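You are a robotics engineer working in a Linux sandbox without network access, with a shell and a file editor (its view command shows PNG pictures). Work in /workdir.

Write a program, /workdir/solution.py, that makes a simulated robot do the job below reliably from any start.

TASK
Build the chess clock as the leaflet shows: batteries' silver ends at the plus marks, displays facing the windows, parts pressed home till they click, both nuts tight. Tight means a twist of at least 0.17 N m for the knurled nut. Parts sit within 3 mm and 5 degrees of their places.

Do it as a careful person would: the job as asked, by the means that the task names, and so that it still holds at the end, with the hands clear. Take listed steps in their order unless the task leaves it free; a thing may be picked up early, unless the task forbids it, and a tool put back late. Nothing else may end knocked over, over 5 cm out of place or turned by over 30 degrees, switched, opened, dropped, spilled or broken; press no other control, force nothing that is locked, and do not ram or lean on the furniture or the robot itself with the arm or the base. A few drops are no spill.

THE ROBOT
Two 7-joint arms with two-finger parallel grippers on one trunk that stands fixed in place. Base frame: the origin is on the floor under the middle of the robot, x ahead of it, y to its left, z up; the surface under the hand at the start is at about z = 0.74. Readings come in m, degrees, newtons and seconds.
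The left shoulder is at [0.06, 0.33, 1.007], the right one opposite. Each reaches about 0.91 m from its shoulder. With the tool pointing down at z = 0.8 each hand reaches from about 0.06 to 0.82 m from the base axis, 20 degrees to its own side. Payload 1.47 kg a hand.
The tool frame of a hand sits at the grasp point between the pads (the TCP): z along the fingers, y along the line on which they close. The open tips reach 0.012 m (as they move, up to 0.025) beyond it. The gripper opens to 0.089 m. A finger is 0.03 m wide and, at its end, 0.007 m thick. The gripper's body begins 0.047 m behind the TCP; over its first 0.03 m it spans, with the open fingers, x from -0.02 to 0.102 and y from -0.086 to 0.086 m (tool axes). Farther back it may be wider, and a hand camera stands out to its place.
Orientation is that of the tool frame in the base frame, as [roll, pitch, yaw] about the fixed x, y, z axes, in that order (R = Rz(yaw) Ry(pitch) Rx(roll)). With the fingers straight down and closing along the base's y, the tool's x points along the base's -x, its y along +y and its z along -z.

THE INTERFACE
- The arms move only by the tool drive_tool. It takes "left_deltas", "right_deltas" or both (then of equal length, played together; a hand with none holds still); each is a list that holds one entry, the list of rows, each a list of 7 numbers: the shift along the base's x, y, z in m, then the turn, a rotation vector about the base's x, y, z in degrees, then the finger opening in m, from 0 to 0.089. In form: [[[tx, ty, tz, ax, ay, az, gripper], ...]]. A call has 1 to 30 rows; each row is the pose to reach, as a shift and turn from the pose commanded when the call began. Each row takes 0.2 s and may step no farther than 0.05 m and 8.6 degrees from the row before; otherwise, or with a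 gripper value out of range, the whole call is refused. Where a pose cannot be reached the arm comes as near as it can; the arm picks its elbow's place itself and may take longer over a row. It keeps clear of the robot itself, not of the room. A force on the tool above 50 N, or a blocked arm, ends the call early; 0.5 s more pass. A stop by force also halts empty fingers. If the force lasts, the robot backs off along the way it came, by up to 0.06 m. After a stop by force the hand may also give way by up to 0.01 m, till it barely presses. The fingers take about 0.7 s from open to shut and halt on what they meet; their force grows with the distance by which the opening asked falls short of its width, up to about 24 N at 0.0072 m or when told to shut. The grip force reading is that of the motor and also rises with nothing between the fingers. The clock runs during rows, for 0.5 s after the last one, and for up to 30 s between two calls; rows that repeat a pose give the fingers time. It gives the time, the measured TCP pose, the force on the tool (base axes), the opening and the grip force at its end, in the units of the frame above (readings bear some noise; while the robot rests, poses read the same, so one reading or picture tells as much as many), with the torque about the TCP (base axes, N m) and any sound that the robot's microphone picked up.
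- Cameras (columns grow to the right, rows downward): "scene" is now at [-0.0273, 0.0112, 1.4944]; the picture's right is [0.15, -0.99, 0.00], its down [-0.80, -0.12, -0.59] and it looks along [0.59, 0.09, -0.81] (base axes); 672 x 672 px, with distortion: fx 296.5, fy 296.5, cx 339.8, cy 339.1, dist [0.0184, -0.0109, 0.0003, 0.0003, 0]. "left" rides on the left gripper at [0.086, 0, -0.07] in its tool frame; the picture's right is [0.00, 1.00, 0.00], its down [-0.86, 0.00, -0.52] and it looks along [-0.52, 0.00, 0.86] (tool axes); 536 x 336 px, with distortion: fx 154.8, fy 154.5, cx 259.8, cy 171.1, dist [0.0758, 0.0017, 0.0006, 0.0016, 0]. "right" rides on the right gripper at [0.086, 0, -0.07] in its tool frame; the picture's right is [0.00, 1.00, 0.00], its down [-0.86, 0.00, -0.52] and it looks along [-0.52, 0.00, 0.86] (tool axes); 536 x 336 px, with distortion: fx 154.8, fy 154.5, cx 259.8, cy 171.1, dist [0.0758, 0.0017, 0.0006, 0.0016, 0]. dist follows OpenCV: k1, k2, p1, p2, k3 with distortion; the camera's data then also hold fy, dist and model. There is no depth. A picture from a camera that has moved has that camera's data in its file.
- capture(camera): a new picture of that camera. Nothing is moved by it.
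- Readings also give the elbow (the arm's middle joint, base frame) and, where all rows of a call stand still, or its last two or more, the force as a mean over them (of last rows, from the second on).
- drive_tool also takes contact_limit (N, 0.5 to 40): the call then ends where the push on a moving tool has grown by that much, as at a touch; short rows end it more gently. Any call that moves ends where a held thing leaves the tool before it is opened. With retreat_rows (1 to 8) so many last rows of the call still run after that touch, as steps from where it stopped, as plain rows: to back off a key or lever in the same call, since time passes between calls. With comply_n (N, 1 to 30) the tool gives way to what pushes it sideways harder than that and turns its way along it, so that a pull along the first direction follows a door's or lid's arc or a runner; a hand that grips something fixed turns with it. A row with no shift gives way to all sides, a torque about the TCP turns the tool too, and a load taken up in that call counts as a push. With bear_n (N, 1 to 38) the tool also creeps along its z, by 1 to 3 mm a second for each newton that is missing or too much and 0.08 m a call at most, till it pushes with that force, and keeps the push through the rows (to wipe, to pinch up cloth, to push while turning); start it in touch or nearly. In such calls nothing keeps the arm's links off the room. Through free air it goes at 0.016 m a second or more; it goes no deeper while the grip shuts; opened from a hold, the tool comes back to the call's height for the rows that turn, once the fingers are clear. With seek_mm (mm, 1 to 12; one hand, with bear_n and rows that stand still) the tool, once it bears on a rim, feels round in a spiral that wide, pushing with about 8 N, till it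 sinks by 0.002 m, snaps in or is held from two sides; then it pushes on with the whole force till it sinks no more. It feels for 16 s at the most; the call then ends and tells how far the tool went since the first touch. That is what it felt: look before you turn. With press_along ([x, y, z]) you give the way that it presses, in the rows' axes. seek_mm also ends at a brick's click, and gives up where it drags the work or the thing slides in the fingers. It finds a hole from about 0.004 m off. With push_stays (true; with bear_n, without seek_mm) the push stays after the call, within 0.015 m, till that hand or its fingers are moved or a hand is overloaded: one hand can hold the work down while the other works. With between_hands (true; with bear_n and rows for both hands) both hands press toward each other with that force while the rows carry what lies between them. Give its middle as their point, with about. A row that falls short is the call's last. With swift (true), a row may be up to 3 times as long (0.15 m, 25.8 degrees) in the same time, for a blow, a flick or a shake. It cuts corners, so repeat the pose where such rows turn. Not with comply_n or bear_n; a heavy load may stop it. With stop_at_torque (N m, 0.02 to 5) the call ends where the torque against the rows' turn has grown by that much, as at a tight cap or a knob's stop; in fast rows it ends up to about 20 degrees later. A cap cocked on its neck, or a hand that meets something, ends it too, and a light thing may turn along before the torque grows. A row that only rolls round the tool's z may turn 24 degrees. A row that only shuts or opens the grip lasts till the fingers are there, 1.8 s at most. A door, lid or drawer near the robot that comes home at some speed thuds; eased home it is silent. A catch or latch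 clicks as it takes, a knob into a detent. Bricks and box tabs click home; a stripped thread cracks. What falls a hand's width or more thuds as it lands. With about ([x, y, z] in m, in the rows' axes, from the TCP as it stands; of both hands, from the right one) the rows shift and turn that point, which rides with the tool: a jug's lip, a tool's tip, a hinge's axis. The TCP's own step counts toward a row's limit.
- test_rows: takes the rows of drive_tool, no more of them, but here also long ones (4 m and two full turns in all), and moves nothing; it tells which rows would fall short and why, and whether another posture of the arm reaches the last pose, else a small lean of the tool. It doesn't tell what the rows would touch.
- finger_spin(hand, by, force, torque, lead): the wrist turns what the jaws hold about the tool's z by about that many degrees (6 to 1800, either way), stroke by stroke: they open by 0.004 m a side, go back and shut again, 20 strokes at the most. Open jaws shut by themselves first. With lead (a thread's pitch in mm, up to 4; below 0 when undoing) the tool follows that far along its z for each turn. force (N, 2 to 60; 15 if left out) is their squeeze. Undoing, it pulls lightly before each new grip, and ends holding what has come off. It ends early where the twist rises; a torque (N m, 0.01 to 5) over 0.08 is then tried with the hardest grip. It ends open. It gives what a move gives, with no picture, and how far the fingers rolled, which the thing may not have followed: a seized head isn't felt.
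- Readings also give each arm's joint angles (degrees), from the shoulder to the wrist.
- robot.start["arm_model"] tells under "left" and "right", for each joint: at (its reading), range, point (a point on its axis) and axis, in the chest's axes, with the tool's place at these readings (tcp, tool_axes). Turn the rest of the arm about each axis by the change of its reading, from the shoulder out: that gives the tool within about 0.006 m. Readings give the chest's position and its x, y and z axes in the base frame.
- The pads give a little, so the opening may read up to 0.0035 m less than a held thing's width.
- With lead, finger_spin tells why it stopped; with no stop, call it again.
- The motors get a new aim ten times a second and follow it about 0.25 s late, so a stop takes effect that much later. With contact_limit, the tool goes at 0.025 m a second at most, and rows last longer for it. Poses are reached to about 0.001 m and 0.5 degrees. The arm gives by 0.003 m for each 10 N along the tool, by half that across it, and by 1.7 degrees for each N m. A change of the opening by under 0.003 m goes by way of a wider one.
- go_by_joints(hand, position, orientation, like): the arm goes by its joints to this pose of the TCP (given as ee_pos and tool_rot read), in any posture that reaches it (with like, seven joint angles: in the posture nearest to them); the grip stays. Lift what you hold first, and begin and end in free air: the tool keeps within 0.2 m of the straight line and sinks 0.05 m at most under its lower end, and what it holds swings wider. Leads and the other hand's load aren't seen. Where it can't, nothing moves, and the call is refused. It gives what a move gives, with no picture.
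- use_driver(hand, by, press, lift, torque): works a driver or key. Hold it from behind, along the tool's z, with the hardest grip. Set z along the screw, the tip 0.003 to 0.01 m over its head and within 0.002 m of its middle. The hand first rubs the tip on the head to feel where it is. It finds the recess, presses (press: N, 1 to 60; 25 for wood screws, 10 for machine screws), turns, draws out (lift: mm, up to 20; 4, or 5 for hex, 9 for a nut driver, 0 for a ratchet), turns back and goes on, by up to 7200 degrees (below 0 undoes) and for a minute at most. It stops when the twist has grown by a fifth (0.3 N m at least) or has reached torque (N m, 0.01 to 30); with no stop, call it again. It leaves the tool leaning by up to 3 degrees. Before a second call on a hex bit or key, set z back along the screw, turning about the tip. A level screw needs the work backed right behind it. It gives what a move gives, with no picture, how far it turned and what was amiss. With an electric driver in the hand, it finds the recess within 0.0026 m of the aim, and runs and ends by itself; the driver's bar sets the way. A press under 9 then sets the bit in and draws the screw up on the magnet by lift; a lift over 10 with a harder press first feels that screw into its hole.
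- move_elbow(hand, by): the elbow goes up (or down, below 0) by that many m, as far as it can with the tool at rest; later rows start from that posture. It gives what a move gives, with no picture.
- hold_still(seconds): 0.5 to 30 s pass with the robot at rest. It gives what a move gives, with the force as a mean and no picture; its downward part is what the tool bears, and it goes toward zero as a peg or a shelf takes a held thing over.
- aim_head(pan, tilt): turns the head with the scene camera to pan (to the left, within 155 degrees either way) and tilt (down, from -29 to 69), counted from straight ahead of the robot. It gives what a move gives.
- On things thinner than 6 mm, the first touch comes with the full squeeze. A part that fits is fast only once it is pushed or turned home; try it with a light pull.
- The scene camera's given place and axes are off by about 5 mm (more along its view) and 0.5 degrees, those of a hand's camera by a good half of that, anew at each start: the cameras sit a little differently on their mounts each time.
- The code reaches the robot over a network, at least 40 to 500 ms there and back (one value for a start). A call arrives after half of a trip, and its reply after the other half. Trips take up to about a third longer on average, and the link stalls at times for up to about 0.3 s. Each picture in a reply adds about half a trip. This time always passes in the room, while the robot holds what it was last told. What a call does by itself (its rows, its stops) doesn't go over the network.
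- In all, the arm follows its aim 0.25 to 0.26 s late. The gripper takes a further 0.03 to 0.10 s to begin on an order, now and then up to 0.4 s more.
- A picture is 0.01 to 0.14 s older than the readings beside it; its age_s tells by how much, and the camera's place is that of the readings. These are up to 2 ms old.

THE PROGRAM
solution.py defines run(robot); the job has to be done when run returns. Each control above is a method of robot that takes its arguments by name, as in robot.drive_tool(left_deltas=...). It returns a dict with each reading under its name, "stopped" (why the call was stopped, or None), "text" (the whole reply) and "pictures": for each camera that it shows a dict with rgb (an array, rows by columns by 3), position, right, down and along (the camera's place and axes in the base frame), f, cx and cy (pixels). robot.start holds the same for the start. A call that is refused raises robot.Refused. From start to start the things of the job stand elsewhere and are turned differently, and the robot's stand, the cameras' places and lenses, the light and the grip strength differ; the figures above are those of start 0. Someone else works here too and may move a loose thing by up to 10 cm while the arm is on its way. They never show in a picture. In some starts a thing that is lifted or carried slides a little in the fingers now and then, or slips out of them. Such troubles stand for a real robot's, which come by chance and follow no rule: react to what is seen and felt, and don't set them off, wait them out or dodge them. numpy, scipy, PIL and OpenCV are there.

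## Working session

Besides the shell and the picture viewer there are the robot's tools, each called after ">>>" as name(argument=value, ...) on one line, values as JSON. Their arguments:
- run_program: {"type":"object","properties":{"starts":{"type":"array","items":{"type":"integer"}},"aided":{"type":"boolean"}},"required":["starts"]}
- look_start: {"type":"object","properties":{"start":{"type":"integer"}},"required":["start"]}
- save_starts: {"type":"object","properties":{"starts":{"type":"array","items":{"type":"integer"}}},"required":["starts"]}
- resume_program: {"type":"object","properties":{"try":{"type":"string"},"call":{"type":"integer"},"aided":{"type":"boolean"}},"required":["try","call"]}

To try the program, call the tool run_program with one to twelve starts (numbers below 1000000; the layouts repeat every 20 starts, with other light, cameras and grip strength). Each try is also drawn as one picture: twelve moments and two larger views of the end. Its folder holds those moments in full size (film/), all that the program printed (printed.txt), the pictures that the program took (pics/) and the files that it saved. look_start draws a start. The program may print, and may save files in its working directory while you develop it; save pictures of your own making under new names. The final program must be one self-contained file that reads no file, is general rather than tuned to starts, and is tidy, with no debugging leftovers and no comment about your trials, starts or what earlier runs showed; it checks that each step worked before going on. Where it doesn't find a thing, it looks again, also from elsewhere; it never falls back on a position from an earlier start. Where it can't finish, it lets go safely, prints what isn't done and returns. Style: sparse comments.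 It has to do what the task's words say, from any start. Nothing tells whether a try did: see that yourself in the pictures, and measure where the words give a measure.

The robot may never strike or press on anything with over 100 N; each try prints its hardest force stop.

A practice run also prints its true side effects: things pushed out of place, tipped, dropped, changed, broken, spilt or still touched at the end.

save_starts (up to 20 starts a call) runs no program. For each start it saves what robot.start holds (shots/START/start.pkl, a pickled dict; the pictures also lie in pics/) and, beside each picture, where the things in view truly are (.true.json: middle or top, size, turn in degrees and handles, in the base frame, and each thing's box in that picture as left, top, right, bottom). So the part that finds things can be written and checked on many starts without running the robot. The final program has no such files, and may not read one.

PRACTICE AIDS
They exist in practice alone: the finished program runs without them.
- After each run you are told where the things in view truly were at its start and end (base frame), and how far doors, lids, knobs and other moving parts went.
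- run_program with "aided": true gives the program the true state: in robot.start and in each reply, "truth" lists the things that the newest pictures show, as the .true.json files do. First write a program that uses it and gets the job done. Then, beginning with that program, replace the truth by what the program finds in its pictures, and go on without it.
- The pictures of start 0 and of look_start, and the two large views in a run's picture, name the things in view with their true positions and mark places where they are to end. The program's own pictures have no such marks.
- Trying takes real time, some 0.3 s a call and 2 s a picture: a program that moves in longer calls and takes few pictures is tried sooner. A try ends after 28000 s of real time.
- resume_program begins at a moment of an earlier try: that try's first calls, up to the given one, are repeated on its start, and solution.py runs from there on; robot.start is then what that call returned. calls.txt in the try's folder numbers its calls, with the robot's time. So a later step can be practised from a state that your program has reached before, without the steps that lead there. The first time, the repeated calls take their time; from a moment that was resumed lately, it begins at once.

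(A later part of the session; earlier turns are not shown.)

View /workdir/v/a.png

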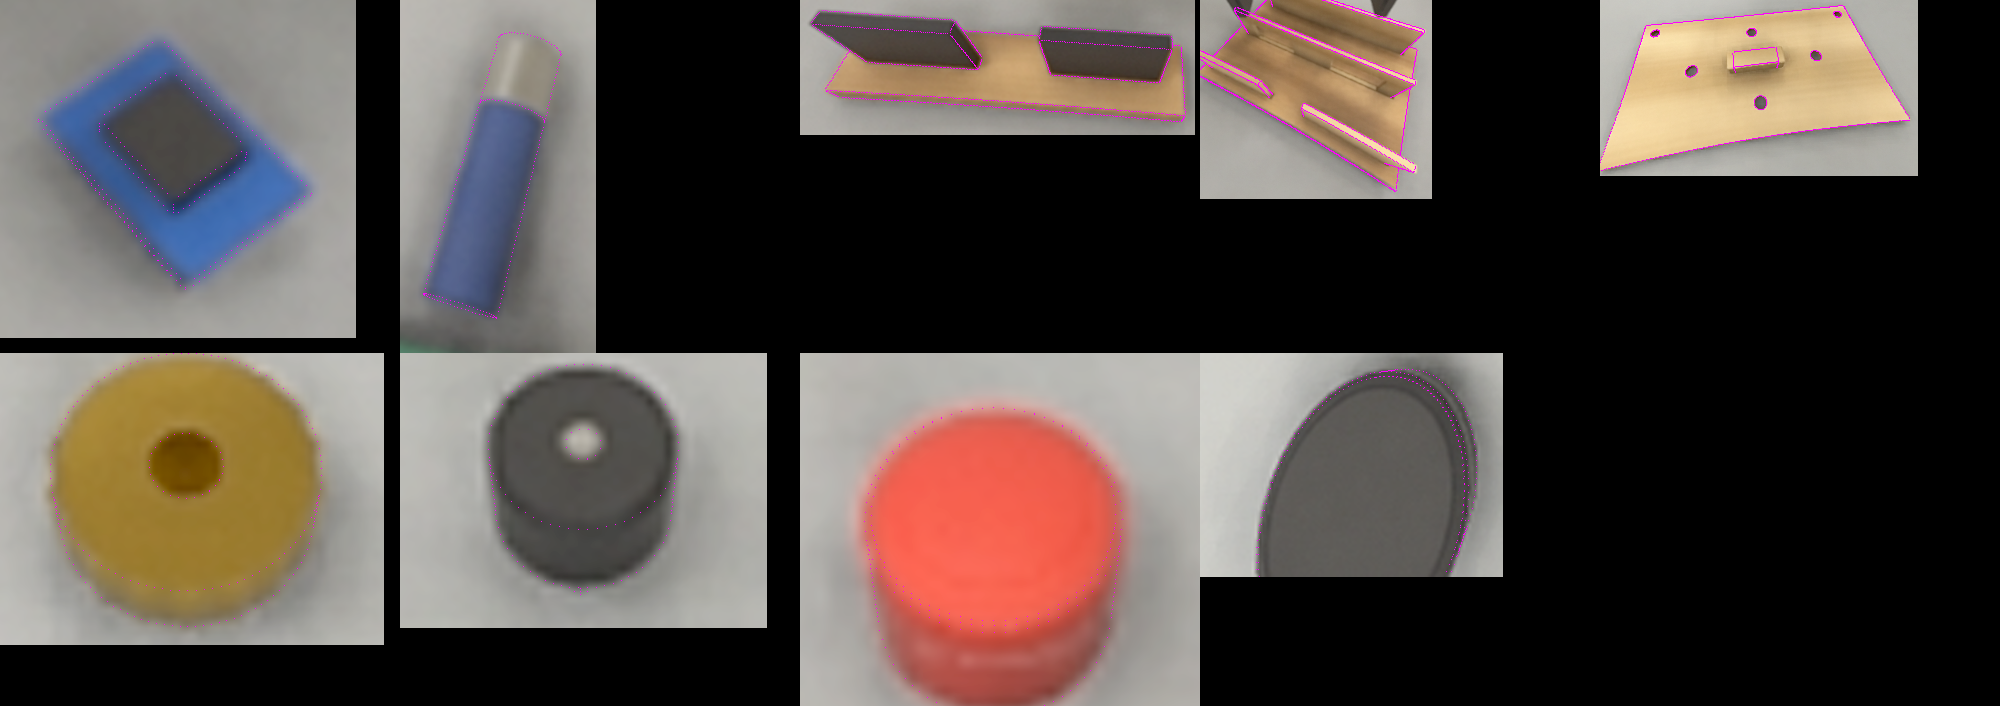

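```bash
cd /workdir && ls -la . src ex keep
```

```text
.:
total 52
drwxr-xr-x 10 agent agent 4096 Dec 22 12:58 .
drwxr-xr-x 22 root  root  4096 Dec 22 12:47 ..
drwxr-xr-x  2 agent agent 4096 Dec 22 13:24 ex
drwxr-xr-x  7 agent agent 4096 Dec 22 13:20 keep
drwxr-xr-x  2 agent agent 4096 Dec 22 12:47 pics
drwxr-xr-x  9 agent agent 4096 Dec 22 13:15 runs
drwxr-xr-x 22 agent agent 4096 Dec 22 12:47 shots
-rw-r--r--  1 agent agent 3207 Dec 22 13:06 solution.py
drwxr-xr-x  2 agent agent 4096 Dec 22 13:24 src
drwxr-xr-x  3 agent agent 4096 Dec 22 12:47 start0
-rw-r--r--  1 agent agent 1871 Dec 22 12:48 tl.py
drwxr-xr-x  2 agent agent 4096 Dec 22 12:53 v

ex:
total 56
drwxr-xr-x  2 agent agent 4096 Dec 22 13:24 .
drwxr-xr-x 10 agent agent 4096 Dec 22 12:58 ..
-rw-r--r--  1 agent agent  705 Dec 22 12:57 ba0.py
-rw-r--r--  1 agent agent 2190 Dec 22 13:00 ba1.pkl
-rw-r--r--  1 agent agent 4077 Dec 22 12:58 ba1.py
-rw-r--r--  1 agent agent 2190 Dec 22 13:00 ba1_a.pkl
-rw-r--r--  1 agent agent 2236 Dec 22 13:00 ba1_b.pkl
-rw-r--r--  1 agent agent 1829 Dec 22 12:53 base.py
-rw-r--r--  1 agent agent 3438 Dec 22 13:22 dims.py
-rw-r--r--  1 agent agent 1116 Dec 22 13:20 pv.py
-rw-r--r--  1 agent agent 1436 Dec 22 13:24 t_scene.py
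-rw-r--r--  1 agent agent 1085 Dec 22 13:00 top.py
-rw-r--r--  1 agent agent 5894 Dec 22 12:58 vis0.py

keep:
total 28
drwxr-xr-x  7 agent agent 4096 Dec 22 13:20 .
drwxr-xr-x 10 agent agent 4096 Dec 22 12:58 ..
drwxr-xr-x  2 agent agent 4096 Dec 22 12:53 004
drwxr-xr-x  2 agent agent 4096 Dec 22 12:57 005a
drwxr-xr-x  2 agent agent 4096 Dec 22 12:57 005b
drwxr-xr-x  2 agent agent 4096 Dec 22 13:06 006
drwxr-xr-x  2 agent agent 4096 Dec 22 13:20 008

src:
total 40
drwxr-xr-x  2 agent agent  4096 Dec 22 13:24 .
drwxr-xr-x 10 agent agent  4096 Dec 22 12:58 ..
-rw-r--r--  1 agent agent  6866 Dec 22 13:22 a_geometry.py
-rw-r--r--  1 agent agent  3891 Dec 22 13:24 b_models.py
-rw-r--r--  1 agent agent 10304 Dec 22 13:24 c_vision.py
-rw-r--r--  1 agent agent  7518 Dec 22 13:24 d_world.py
# notes
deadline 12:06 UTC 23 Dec
```

```bash
cd /workdir && cat src/a_geometry.py src/b_models.py
```

```text
"""Builds the chess clock kit: finds each part with the cameras, fits it and checks the fit."""
from dataclasses import dataclass
from functools import lru_cache
from itertools import product

import cv2
import numpy as np
from scipy.spatial.transform import Rotation

MM = 1e-3
UP = np.array([0.0, 0.0, 1.0])


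class Trouble(Exception):
    """A step did not work out."""


# ---------------------------------------------------------------- poses (4 x 4 matrices)

def pose(at=(0, 0, 0), yaw=0.0, pitch=0.0, roll=0.0):
    T = np.eye(4)
    T[:3, :3] = Rotation.from_euler('xyz', [roll, pitch, yaw], degrees=True).as_matrix()
    T[:3, 3] = at
    return T


def shift(x=0.0, y=0.0, z=0.0):
    T = np.eye(4)
    T[:3, 3] = x, y, z
    return T


def twist(v):
    T = shift(*v[:3])
    T[:3, :3] = Rotation.from_rotvec(v[3:]).as_matrix()
    return T


def turned(T, rotvec, about=None):
    about = T[:3, 3] if about is None else about
    return twist([*about, *rotvec]) @ shift(*-about) @ T


def carry(T, points):
    return np.asarray(points) @ T[:3, :3].T + T[:3, 3]


def rotvec_of(T):
    return Rotation.from_matrix(T[:3, :3]).as_rotvec()


def yaw_of(T):
    return np.degrees(np.arctan2(T[1, 0] - T[0, 1], T[0, 0] + T[1, 1]))


def tilt_of(T):
    return np.degrees(np.arccos(np.clip(T[2, 2], -1, 1)))


def wrap(angle, period=360.0):
    return (angle + period / 2) % period - period / 2


def norm(v):
    return np.linalg.norm(v, axis=-1)


def unit(v):
    return v / (norm(v)[..., None] + 1e-12)


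inv = np.linalg.inv
DOWN = pose(pitch=180)


# ---------------------------------------------------------------- solid models

COLOURS = dict(table=(150, 150, 150), green=(42, 92, 64), black=(42, 41, 42), white=(220, 220, 212),
               steel=(140, 135, 122), blue=(40, 60, 140), wood=(205, 165, 108), rack=(150, 105, 62),
               brass=(135, 96, 24), red=(215, 48, 40), yellow=(225, 190, 45), lcd=(112, 113, 90),
               hole=(10, 10, 10), groove=(12, 32, 20))
MATERIALS = list(COLOURS)
RGB = np.array(list(COLOURS.values()), float)


def box(material, x, y, low, high, size_x, size_y):
    return material, -1, (x, y, (low + high) / 2), (size_x, size_y, high - low)


def disc(material, x, y, low, high, diameter):
    return material, 2, (x, y, (low + high) / 2), (diameter, diameter, high - low)


def rod(material, begin, end, z, diameter):
    return material, 0, ((begin + end) / 2, 0, z), (end - begin, diameter, diameter)


class Shape:
    """A union of boxes and cylinders, given in mm."""

    def __init__(self, *solids):
        self.material = [MATERIALS.index(s[0]) for s in solids]
        self.axis = [s[1] for s in solids]
        self.centre = np.array([s[2] for s in solids]) * MM
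        self.half = np.array([s[3] for s in solids]) * MM / 2
        self.low = (self.centre - self.half).min(0)
        self.high = (self.centre + self.half).max(0)
        self.middle = (self.low + self.high) / 2
        self.radius = norm(self.high - self.low) / 2
        self.corners = np.array(list(product(*zip(self.low, self.high))))
        self.step = float(np.clip(self.radius / 30, 0.6 * MM, 2 * MM))
        edges = [e for i in range(len(solids)) for e in self._edges(i)]
        self.points, self.tangents = (np.concatenate(e) for e in zip(*edges))

    def _line(self, i, axis, through):
        n = int(2 * self.half[i, axis] / self.step)
        u = np.tile(np.roll([0.0, *through], axis), (n, 1))
        u[:, axis] = np.linspace(-1, 1, n + 2)[1:-1]
        return self.centre[i] + self.half[i] * u, np.tile(np.eye(3)[axis], (n, 1))

    def _edges(self, i):
        axis = self.axis[i]
        if axis < 0:
            return [self._line(i, a, through) for a in range(3) for through in product((-1, 1), repeat=2)]
        n = max(12, int(2 * np.pi * self.half[i, 1] / self.step))
        t = np.arange(n) * 2 * np.pi / n
        along = np.roll(np.stack([0 * t, -np.sin(t), np.cos(t)], 1), axis, 1)
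        rims = [np.roll(np.stack([0 * t + end, np.cos(t), np.sin(t)], 1), axis, 1) for end in (-1, 1)]
        return [(self.centre[i] + self.half[i] * rim, along) for rim in rims]

    def outline(self, eye):
        """Points and directions of all edges, with the flanks of cylinders as seen from eye."""
        edges = [(self.points, self.tangents)]
        for i, axis in enumerate(self.axis):
            a, b = np.roll(eye - self.centre[i], -axis)[1:]
            if axis >= 0 and np.hypot(a, b) > self.half[i, 1]:
                for side in (-1, 1):
                    t = np.arctan2(b, a) + side * np.arccos(self.half[i, 1] / np.hypot(a, b))
                    edges.append(self._line(i, axis, (np.cos(t), np.sin(t))))
        return [np.concatenate(e) for e in zip(*edges)]

    def cast(self, eye, rays):
        """For each ray, how far along it the shape is met, and the material there."""
        def slab(low, high, d):
            a, b = (low - eye)[:, None] / d, (high - eye)[:, None] / d
            return np.minimum(a, b).max(0), np.maximum(a, b).min(0)

        depth, material = np.full(len(rays), np.inf), np.zeros(len(rays), int)
        d = np.where(np.abs(rays) < 1e-12, 1e-12, rays).T
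        enter, leave = slab(self.low, self.high, d)
        near = np.nonzero((enter <= leave) & (leave > 0))[0]
        d = d[:, near]
        for m, axis, centre, half in zip(self.material if len(near) else (), self.axis, self.centre, self.half):
            enter, leave = slab(centre - half, centre + half, d)
            if axis >= 0:
                across, offset = np.delete(d, axis, 0), np.delete(eye - centre, axis)
                a, b = (across ** 2).sum(0), offset @ across
                root = np.sqrt(np.maximum(b * b - a * (offset @ offset - half[1] ** 2), 0))
                enter, leave = np.maximum(enter, (-b - root) / a), np.minimum(leave, (-b + root) / a)
            hit = (enter < leave) & (enter > 0) & (enter < depth[near])
            depth[near[hit]], material[near[hit]] = enter[hit], m
        return depth, material

    def distance(self, points):
        """The least distance from the points to the solids' bounding boxes; below 0 inside."""
        points = points[((points > self.low - 0.02) & (points < self.high + 0.02)).all(1)]
        q = np.abs(points[:, None] - self.centre) - self.half
        return (norm(np.maximum(q, 0)) + np.minimum(q.max(2), 0)).min(initial=0.02)


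def cast(bodies, eye, rays):
    """Like Shape.cast for a list of (shape, pose); also gives the index of the body met."""
    depth, material, body = np.full(len(rays), np.inf), np.zeros(len(rays), int), np.full(len(rays), -1)
    for i, (shape, T) in enumerate(bodies):
        d, m = shape.cast(carry(inv(T), eye), rays @ T[:3, :3])
        nearer = d < depth
        depth[nearer], material[nearer], body[nearer] = d[nearer], m[nearer], i
    return depth, material, body


# ---------------------------------------------------------------- the kit
# Each origin is the middle of the underside. The board's x points from the windows to the studs.

SIDES = (1, -1)
STEMS = ((30, 0), (-30, 0), (0, 52), (0, -52))


def board_solids():
    yield box('green', 0, 0, 0, 10, 90, 184)
    yield box('black', 0, 24, 10, 18, 16, 16)
    yield box('hole', 0, 24, 18, 18.01, 8.6, 8.6)
    yield box('black', 0, -14, 10, 18, 18, 24)
    for x, y in STEMS:
        yield box('black', x, y, 10, 52, 10, 10)
        yield disc('white', x, y, 52, 74, 6.4)
    for s in SIDES:
        yield box('black', -30, 44 * s, 10, 18, 8, 38)
        yield box('hole', -30, 44 * s, 18, 18.01, 2.2, 32.6)
        yield box('hole', 6.3 * s, -14, 18, 18.01, 1.9, 19.2)
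        yield box('black', 27.5, 42 * s, 10, 12, 8, 52)
        yield disc('steel', 40, 87 * s, 60, 73.5, 6)
        for e in SIDES:
            yield box('green', 38 * e, 85 * s, 10, 60, 14, 14)
            yield box('groove', 39 * e, 80.49 * s, 10, 60.01, 4.7, 5)
            yield box('groove', 33.24 * e, 86 * s, 10, 60.01, 4.5, 4.7)
            yield box('steel', 27.5, 42 * s + 26.8 * e, 23.9, 24, 11, 2)
            yield box('white', 13, 42 * s + 22 * e, 10, 10.2, 2.3, 8.5)
            for x in (19.3, 35.7):
                yield box('groove', x, 42 * s + 17 * e, 10, 18, 1.2, 5.5)


def button_shape(colour, diameter):
    return Shape(disc(colour, 0, 0, 0, 14, diameter), disc(colour, 0, 0, 14, 16, diameter - 3.5))


BOARD = Shape(*board_solids())
BUZZER = Shape(box('black', 0, 0, 0, 6, 8, 8), disc('black', 0, 0, 6, 16.2, 15), disc('white', 0, 0, 16.2, 16.4, 2.6))
TIMER = Shape(box('blue', 0, 0, 8, 10, 24, 16), box('black', 0, 0, 10, 13.2, 12, 9.5),
              *(box('black', 0, 6.3 * s, 5.6, 8, 20, 2.4) for s in SIDES),
              *(box('brass', 0, 6.3 * s, 0, 5.6, 18.6, 1) for s in SIDES))
BATTERY = Shape(rod('blue', -25.2, 9.9, 7, 14), rod('steel', 9.9, 24.1, 7, 14), rod('steel', 24.1, 25.2, 7, 5))
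DISPLAY = Shape(box('black', 0, 0, 6, 38, 52, 7), box('lcd', 0, -3.5, 10.5, 35, 48, 0.2),
                box('brass', 0, 0, 0, 6, 32, 1.6))
LONG_PANEL = Shape(box('wood', 0, 0, 0, 50, 163, 4))
SHORT_PANEL = Shape(box('wood', 0, 0, 0, 50, 69.6, 4))
WINDOW_PANEL = Shape(box('wood', 0, 0, 0, 13, 163, 4), box('wood', 0, 0, 37, 50, 163, 4),
                     box('wood', 0, 0, 13, 37, 42, 4), *(box('wood', 74.25 * s, 0, 13, 37, 14.5, 4) for s in SIDES))
TOP_PANEL = Shape(box('wood', 0, 0, 0, 5, 194, 100), box('wood', 0, 0, 5, 19, 34, 12),
                  *(disc('hole', y, x, 5, 5.01, 9.1) for x, y in STEMS),
                  *(disc('hole', 87 * s, 40, 5, 5.01, 7.3) for s in SIDES))
NUT = Shape(disc('brass', 0, 0, 0, 5, 15), disc('brass', 0, 0, 5, 13, 24.4), disc('hole', 0, 0, 13, 13.01, 6.5))
RACK = Shape(box('rack', 0, -0.5, 0, 16, 190, 125))
STAND = Shape(box('rack', 0, 0, 0, 9, 160, 36))


def tip_reach(opening):
    """How far the finger tips stand beyond the TCP."""
    return np.sqrt(0.055 ** 2 - (opening / 2 - 0.009) ** 2) - 0.030


@lru_cache(maxsize=None)
def _gripper(width):
    tip = tip_reach(width * MM) / MM
    solids = [box('white', 7, 0, -160, -47, 66, 106), box('black', 78, 0, -112, -74, 80, 36),
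              box('black', -42, 0, -120, -80, 40, 50)]
    for s in SIDES:
        solids += [box('black', 0, s * (width / 2 + 3.6), tip - 43, tip, 30.6, 7.2),
                   box('black', 0, s * (width / 2 + 10.4), tip - 43, tip - 7, 18, 6.4),
                   box('black', 0, s * (width / 2 + 10), tip - 76, tip - 43, 30, 16),
                   box('black', 0, s * (width / 2 + 25), tip - 76, tip - 52, 18, 20),
                   box('black', 0, s * (width / 2.6 + 43), tip - 100, tip - 62, 18, 22)]
    return Shape(*solids)


def gripper(opening):
    return _gripper(round(opening / MM))


CAMERA_CASE = Shape(box('black', 94, 0, -104, -58, 46, 36))
```

```bash
cd /workdir && cat src/c_vision.py src/d_world.py
```

```text
# ---------------------------------------------------------------- pictures

GREY, BLACK, GREEN, BLUE, RED, WARM, WHITE, HIDDEN = range(8)
HUE = np.array([dict(green=GREEN, groove=GREEN, black=BLACK, hole=BLACK, white=WHITE, blue=BLUE, red=RED, wood=WARM,
                     rack=WARM, brass=WARM, yellow=WARM).get(m, GREY) for m in MATERIALS])


class View:
    """A picture. mount is the camera's running correction, robot the robot's bodies in sight."""

    def __init__(self, picture, mount, robot):
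        self.image = picture['rgb'].astype(np.float32)
        self.lens = np.array([[picture['f'], 0, picture['cx']],
                              [0, picture.get('fy', picture['f']), picture['cy']], [0, 0, 1]])
        self.distortion = np.array(picture.get('dist', np.zeros(5)), float)
        self.given = shift(*picture['position'])
        axes = np.stack([picture['right'], picture['down'], picture['along']], 1)
        self.given[:3, :3] = Rotation.from_matrix(axes).as_matrix()
        self.mount, self.robot = mount, robot
        self.grey = commonest_grey(self.image[:len(self.image) * 2 // 3:3, ::3].reshape(-1, 3), np.full(3, 150.0))

    @property
    def camera(self):
        return self.given @ twist(self.mount)

    @property
    def eye(self):
        return self.camera[:3, 3]

    def pixels(self, points):
        q = carry(inv(self.camera), points)
        x, y = (q[..., i] / np.maximum(q[..., 2], 1e-3) for i in (0, 1))
        k1, k2, p1, p2, _ = self.distortion
        r2 = np.minimum(x * x + y * y, 4)
        k = 1 + k1 * r2 + k2 * r2 * r2
        bent = np.stack([x * k + 2 * p1 * x * y + p2 * (r2 + 2 * x * x),
                         y * k + p1 * (r2 + 2 * y * y) + 2 * p2 * x * y], -1)
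        return np.clip(bent * self.lens.diagonal()[:2] + self.lens[:2, 2], -1e4, 1e4)

    def inside(self, uv, margin=2):
        return ((uv > margin) & (uv < np.array(self.image.shape[1::-1]) - 1 - margin)).all(-1)

    def colours(self, uv):
        grid = uv.astype(np.float32).reshape(len(uv), -1, 2)
        rgb = cv2.remap(self.image, grid, None, cv2.INTER_CUBIC, borderMode=cv2.BORDER_REPLICATE)
        return rgb.reshape(*uv.shape[:-1], 3)

    def sees(self, points, bodies=()):
        free = cast([*bodies, *self.robot], self.eye, points - self.eye)[0] > 0.997
        return free & self.inside(self.pixels(points))


def commonest_grey(rgb, guess):
    ratio = rgb / guess
    rgb = rgb[(ratio.min(1) > 0.72 * ratio.max(1)) & (ratio.min(1) > 0.5)]
    if len(rgb) < 50:
        return guess
    grey = np.median(rgb, 0)
    for _ in range(3):
        apart = norm(rgb - grey)
        grey = rgb[apart <= np.median(apart)].mean(0)
    return grey


def hues(rgb):
    """Names colours that are given relative to the table's."""
    r, g, b = np.moveaxis(rgb, -1, 0)
    tests = [(g - r > 0.2 * g + 0.02) & (g > b), (b - r > 0.25 * b + 0.06) & (b > g), r - g > 0.4 * r + 0.08,
             r - b > 0.22 * r + 0.09, rgb.max(-1) < 0.56, rgb.min(-1) > 1.2]
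    return np.select(tests, [GREEN, BLUE, RED, WARM, BLACK, WHITE], GREY)


class Plan:
    """A square of a level plane as one view shows it, with known bodies blanked out."""

    def __init__(self, view, centre, radius, cell, known=()):
        self.view, self.cell = view, cell
        ticks = np.arange(-int(radius / cell), int(radius / cell) + 1) * cell
        self.grid = centre + np.stack(np.meshgrid(ticks, ticks, [0.0], indexing='ij'), -1)[:, :, 0]
        uv = view.pixels(self.grid)
        depth = cast([*known, *view.robot], view.eye, self.grid.reshape(-1, 3) - view.eye)[0]
        shown = view.inside(uv) & np.isinf(depth).reshape(uv.shape[:2])
        rgb = view.colours(uv)
        middle = shown & (norm(self.grid - centre) < 0.25)
        self.rgb = rgb / commonest_grey(rgb[middle], view.grey)
        self.hue = np.where(shown, hues(self.rgb), HIDDEN)

    def match(self, bodies, key):
        """How well the bodies suit the picture when shifted; gives the best score and shift."""
        eye, origin, size = self.view.eye, self.grid[0, 0], len(self.grid)
        rays = np.concatenate([carry(T, s.corners) for s, T in bodies]) - eye
        if rays[:, 2].max() > -0.01:
            return -1.0, np.zeros(3)
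        cells = (eye + rays * (origin[2] - eye[2]) / rays[:, 2:] - origin)[:, :2] / self.cell
        low, high = np.floor(cells.min(0)).astype(int) - 4, np.ceil(cells.max(0)).astype(int) + 5
        if (high - low).max() > size:
            return -1.0, np.zeros(3)
        cells = np.stack(np.mgrid[low[0]:high[0], low[1]:high[1], :1], -1)[:, :, 0]
        depth, material, _ = cast(bodies, eye, origin + cells.reshape(-1, 3) * self.cell - eye)
        solid = np.isfinite(depth).reshape(cells.shape[:2])
        hue = HUE[material].reshape(solid.shape)
        rim = cv2.dilate(solid.astype(np.uint8), np.ones((7, 7), np.uint8)).astype(bool) & (hue == GREY)
        unseen = (self.hue == HIDDEN).astype(np.float32)
        total = 0.35 * cv2.matchTemplate(unseen, (hue != GREY).astype(np.float32), cv2.TM_CCORR)
        for h in set(np.unique(hue)) - {GREY}:
            template = (hue == h).astype(np.float32) - (rim & (h == key))
            total += cv2.matchTemplate((self.hue == h).astype(np.float32), template, cv2.TM_CCORR)
        best = np.unravel_index(total.argmax(), total.shape)
        return total[best] / max((hue != GREY).sum(), 1), np.append(best - low, 0) * self.cell

    def blobs(self, key):
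        """The middle, area and mean colour of each patch of that hue."""
        count, label = cv2.connectedComponents((self.hue == key).astype(np.uint8))
        masks = (label == i for i in np.nonzero(np.bincount(label.ravel(), minlength=count) >= 4)[0] if i)
        return [(self.grid[m].mean(0), m.sum() * self.cell ** 2, np.median(self.rgb[m], 0)) for m in masks]


# ---------------------------------------------------------------- fitting models to edges

def find_edges(view, bodies, others, reach):
    """Pairs the bodies' visible outline with picture edges up to reach pixels away."""
    eye, scene = view.eye, [*bodies, *others, *view.robot]
    outlines = [(*s.outline(carry(inv(T), eye)), T) for s, T in bodies]
    points = np.concatenate([carry(T, p) for p, _, T in outlines])
    tangents = np.concatenate([t @ T[:3, :3].T for _, t, T in outlines])
    keep = view.inside(view.pixels(points), reach + 2)
    keep[keep] = cast(scene, eye, points[keep] - eye)[0] > 0.997
    points, tangents = points[keep], tangents[keep]

    uv = view.pixels(points)
    slope = np.stack([view.pixels(points + e * 1e-5) - uv for e in np.eye(3)], 2) / 1e-5
    along = np.einsum('nij,nj->ni', slope, tangents)
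    normal = unit(along[:, ::-1] * (-1, 1))
    gradient = np.einsum('ni,nij->nj', normal, slope)
    pixel = gradient / (norm(gradient)[:, None] ** 2 + 1e-9)
    flanks = np.concatenate([points + k * pixel - eye for k in (-1.5, -0.15, 0.15, 1.5)])
    _, material, body = (a.reshape(4, -1) for a in cast(scene, eye, flanks))
    contrast = RGB[material[2]] - RGB[material[1]]
    keep = ((material[0] == material[1]) & (material[2] == material[3]) & (norm(contrast) > 1)
            & (norm(along) > 0.3 * norm(gradient)))
    if not keep.any():
        return np.zeros((0, 3)), np.zeros((0, 3)), np.zeros(0), np.zeros(0)

    steps = np.arange(-reach - 1, reach + 1.1, 0.5)
    profile = view.colours(uv[keep, None] + steps[:, None] * normal[keep, None]) * (150 / view.grey)
    rise = np.einsum('nsc,nc->ns', profile[:, 2:] - profile[:, :-2], unit(contrast[keep]))
    before, here, after = rise[:, :-2], rise[:, 1:-1], rise[:, 2:]
    peaks = np.where((here >= before) & (here >= after), here, 0)
    best = np.arange(len(rise)), (peaks * (1 - 0.3 * np.abs(steps[2:-2]) / reach)).argmax(1)
    bend = np.minimum(before[best] - 2 * here[best] + after[best], -1e-6)
    offset = steps[2:-2][best[1]] + np.clip(0.25 * (before[best] - after[best]) / bend, -0.25, 0.25)
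    return points[keep], gradient[keep], offset, np.clip((peaks[best] - 3) / 12, 0, 1)


@dataclass
class Fit:
    pose: np.ndarray
    support: float      # the share of the outline that lies on an edge
    count: int
    spread: np.ndarray  # the remaining uncertainty, like slack


def fit(members, start, shots, slack, reaches=(4, 3, 2, 2), mounts=()):
    """Moves a rigid group of (shape, place in the group) until its outline lies on the pictures' edges.

    A shot is (view, frame, other bodies); the pose is relative to the frame. slack is the expected
    error along and about the frame's axes, in m and degrees. Camera mounts listed are corrected too.
    """
    T, moved = start, np.zeros(6)
    middle = np.mean([carry(place, s.middle) for s, place in members], 0)
    scale = np.array([*slack[:3], *np.radians(slack[3:]), *[0.004, 0.004, 0.004, 0.007, 0.007, 0.007] * len(mounts)])
    for reach in reaches:
        rows, offsets, weights = [], [], []
        for view, frame, others in shots:
            bodies = [(s, frame @ T @ place) for s, place in members]
            points, gradient, offset, weight = find_edges(view, bodies, others, reach)
            lever = np.cross(points - carry(frame @ T, middle), gradient)
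            row = [gradient @ frame[:3, :3], lever @ frame[:3, :3]]
            for mount in mounts:
                axes = -view.camera[:3, :3] * (mount is view.mount)
                row += [gradient @ axes, np.cross(points - view.eye, gradient) @ axes]
            rows.append(np.hstack(row) * scale)
            offsets.append(offset)
            weights.append(weight)
        J, offset, weight = np.concatenate(rows), np.concatenate(offsets), np.concatenate(weights)
        trust = 0.5 * weight / (1 + (offset / max(0.5, reach - 2)) ** 2)
        state = np.concatenate([moved, *mounts]) / np.maximum(scale, 1e-9)
        covariance = inv(J.T @ (J * trust[:, None]) + np.eye(len(scale)))
        change = covariance @ (J.T @ (trust * offset) - state) * scale
        moved += change[:6]
        T = shift(*change[:3]) @ turned(T, change[3:6], carry(T, middle))
        for i, mount in enumerate(mounts, 1):
            mount += change[6 * i:6 * i + 6]
    spread = np.sqrt(covariance.diagonal()[:6]) * slack
    return Fit(T, ((np.abs(offset) < 0.8) & (weight > 0.15)).sum() / max(len(offset), 1), len(offset), spread)


# ---------------------------------------------------------------- what is on the table

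@dataclass(frozen=True)
class Kind:
    shape: Shape
    hue: int
    symmetry: int = 360     # the turn after which it looks the same; 0 if round
    width: float = 0        # mm between the pads
    pinch: float = 0        # mm from its underside up to where it is held
    bite: float = 0         # mm that the finger tips reach beyond that
    depth: float = 0        # mm from first touching its place to being home
    offsets: tuple = (0,)   # mm along it where it may be held


KINDS = {
    'board': Kind(BOARD, GREEN),
    'rack': Kind(RACK, WARM),
    'stand': Kind(STAND, WARM),
    'buzzer': Kind(BUZZER, BLACK, 0, 15, 11.5, 4, 6),
    'timer': Kind(TIMER, BLUE, 180, 16, 9, 2.6, 5.6),
    'battery': Kind(BATTERY, BLUE, 360, 14, 7, 2.6, 12),
    'display': Kind(DISPLAY, BLACK, 360, 7, 30, 9, 6),
    'window panel': Kind(WINDOW_PANEL, WARM, 180, 4, 46.5, 3.8, 50, (24, -24)),
    'long panel': Kind(LONG_PANEL, WARM, 180, 4, 42, 8, 50, (25, -25, 40, -40)),
    'short panel': Kind(SHORT_PANEL, WARM, 180, 4, 42, 8, 50),
    'top panel': Kind(TOP_PANEL, WARM, 360, 12, 13, 5.5, 14),
    'nut': Kind(NUT, WARM, 0, 25, 9, 4.5, 8.5),
    'yellow button': Kind(button_shape('yellow', 17), WARM, 0, 17, 9, 4.5, 7),
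    'red button': Kind(button_shape('red', 17), RED, 0, 17, 9, 4.5, 7),
    'black button': Kind(button_shape('black', 30), BLACK, 0, 30, 9, 4.5, 7),
    'white button': Kind(button_shape('white', 30), WHITE, 0, 30, 9, 4.5, 7),
}
HOLDS = {
    'rack': [('window panel', 0, 0, 4), ('long panel', 0, 50, 4), ('short panel', 52, -50, 4),
             ('short panel', -52, -50, 4)],
    'stand': [('display', 43, 0, 3), ('display', -43, 0, 3)],
}
LOOSE = ['top panel', 'battery', 'battery', 'timer', 'black button', 'buzzer', 'white button', 'red button',
         'nut', 'nut', 'yellow button']
ON_TABLE = np.array([0.01, 0.01, 0, 0, 0, 10])


class Thing:
    """place is relative to what carries it, if anything does, and None while it is not found."""

    def __init__(self, name, carrier=None, place=None):
        self.name, self.kind, self.shape = name, KINDS[name], KINDS[name].shape
        self.carrier, self.place = carrier, place

    @property
    def pose(self):
        if self.carrier is None or self.place is None:
            return self.place
        return None if self.carrier.pose is None else self.carrier.pose @ self.place

    @property
    def middle(self):
        return carry(self.pose, self.shape.middle)

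    def put(self, carrier, place):
        self.carrier, self.place = carrier, place


class Table:
    def __init__(self):
        self.z = 0.74
        self.board = Thing('board')
        self.things = [self.board]
        for name, parts in HOLDS.items():
            holder = Thing(name)
            self.things += [holder] + [Thing(n, holder, shift(*np.array(at) * MM)) for n, *at in parts]
        self.things += [Thing(name) for name in LOOSE]
        self.clutter = np.zeros((0, 3))
        self.surface = np.zeros((0, 4))

    def bodies(self, *without):
        return [(t.shape, t.pose) for t in self.things
                if t.pose is not None and t not in without and t.carrier not in without]

    def members(self, thing):
        return [(thing.shape, np.eye(4))] + [(t.shape, t.place) for t in self.things if t.carrier is thing]

    def locate(self, view, thing, near, radius, rests=None):
        """The best score and pose for the thing within about radius of near."""
        size, members = thing.shape.radius, self.members(thing)
        centre = np.array([*near[:2], self.z + 0.008])
        cell = max(size / 28, norm(centre - view.eye) / view.lens[0, 0] * 0.55, radius / 120)
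        plan = Plan(view, centre, radius + 1.7 * size + 8 * cell + 0.01, cell, self.bodies(thing))

        def trial(T):
            score, move = plan.match([(s, T @ place) for s, place in members], thing.kind.hue)
            return score, shift(*move) @ T

        trials = []
        for rest in rests or [np.eye(4)]:
            period = thing.kind.symmetry if tilt_of(rest) % 180 < 1 else 360
            trials += [trial(pose([*near[:2], self.z], yaw) @ rest) for yaw in range(0, period or 1, 12)]
        score, T = max(trials, key=lambda t: t[0])
        fine = (0, -3, 3, -6, 6) if len(trials) > 1 else (0,)
        return max((trial(turned(T, np.radians(d) * UP, carry(T, thing.shape.middle))) for d in fine),
                   key=lambda t: t[0])

    def search(self, view, centre, radius, wanted=None, rests=None):
        """Looks in one view for the things that are not found yet."""
        centre = np.array([*centre[:2], self.z + 0.008])
        missing = [t for t in wanted or self.things if t.place is None]
        for group in ([t for t in missing if t.shape.radius > 0.05], [t for t in missing if t.shape.radius <= 0.05]):
            plan = Plan(view, centre, radius, 0.002, self.bodies()) if group else None
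            options = []
            for kind in {t.kind for t in group}:
                thing = next(t for t in group if t.kind is kind)
                size = np.sort(kind.shape.high - kind.shape.low)
                for spot, area, rgb in plan.blobs(kind.hue):
                    if 0.25 < area / (size[1] * size[2]) < 7 and self.may_hold(spot) and tint_suits(thing, rgb):
                        options.append((*self.locate(view, thing, spot, kind.shape.radius, rests), kind))
            taken = []
            for score, T, kind in sorted(options, key=lambda o: -o[0]):
                thing = next((t for t in group if t.kind is kind and t.place is None), None)
                spot = carry(T, kind.shape.middle)
                if thing and score > 0.5 and all(norm(spot - s) > 0.55 * (r + kind.shape.radius) for s, r in taken):
                    print('found', thing.name, round(score, 2), spot.round(3), round(yaw_of(T)), round(tilt_of(T)))  #dbg
                    thing.put(None, T)
                    taken.append((spot, kind.shape.radius))

    def may_hold(self, spot):
        return norm(self.surface[:, :2] - spot[:2]).min(initial=1) < 0.02

    def chart(self, view):
        """Maps the table top around the board, and takes what stands at its far side for a wall."""
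        plan = Plan(view, np.array([0.55, 0, self.z]), 0.8, 0.004)
        green = [b for b in plan.blobs(GREEN) if 0.2 < b[0][0] < 0.9 and abs(b[0][1]) < 0.5]
        if not green:
            raise Trouble('the board is not in sight')
        plan = Plan(view, max(green, key=lambda b: b[1])[0], 0.8, 0.004)
        r, _, b = np.moveaxis(plan.rgb, -1, 0)
        bare = (plan.hue == GREY) & (np.abs(r - b) < 0.09) & (r > 0.68)
        bare = cv2.morphologyEx(bare.astype(np.uint8), cv2.MORPH_OPEN, np.ones((3, 3), np.uint8))
        outline = max(cv2.findContours(bare, cv2.RETR_EXTERNAL, cv2.CHAIN_APPROX_NONE)[0], key=cv2.contourArea)
        top = cv2.drawContours(np.zeros_like(bare), [outline], -1, 1, -1)
        top = cv2.morphologyEx(top, cv2.MORPH_CLOSE, np.ones((1, 31), np.uint8))
        inland = cv2.distanceTransform(top, cv2.DIST_L2, 3) * plan.cell
        self.surface = np.dstack([plan.grid, inland])[::2, ::2][top[::2, ::2] > 0]
        self.top = top  #dbg
        self.plan = plan  #dbg


def tint_suits(thing, rgb):
    """Tells yellow plastic from brass."""
    yellowness = rgb[1] / rgb[0] - 0.25 * rgb[2] / rgb[0]
    return {'yellow button': yellowness > 0.72, 'nut': yellowness < 0.76}.get(thing.name, True)
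```

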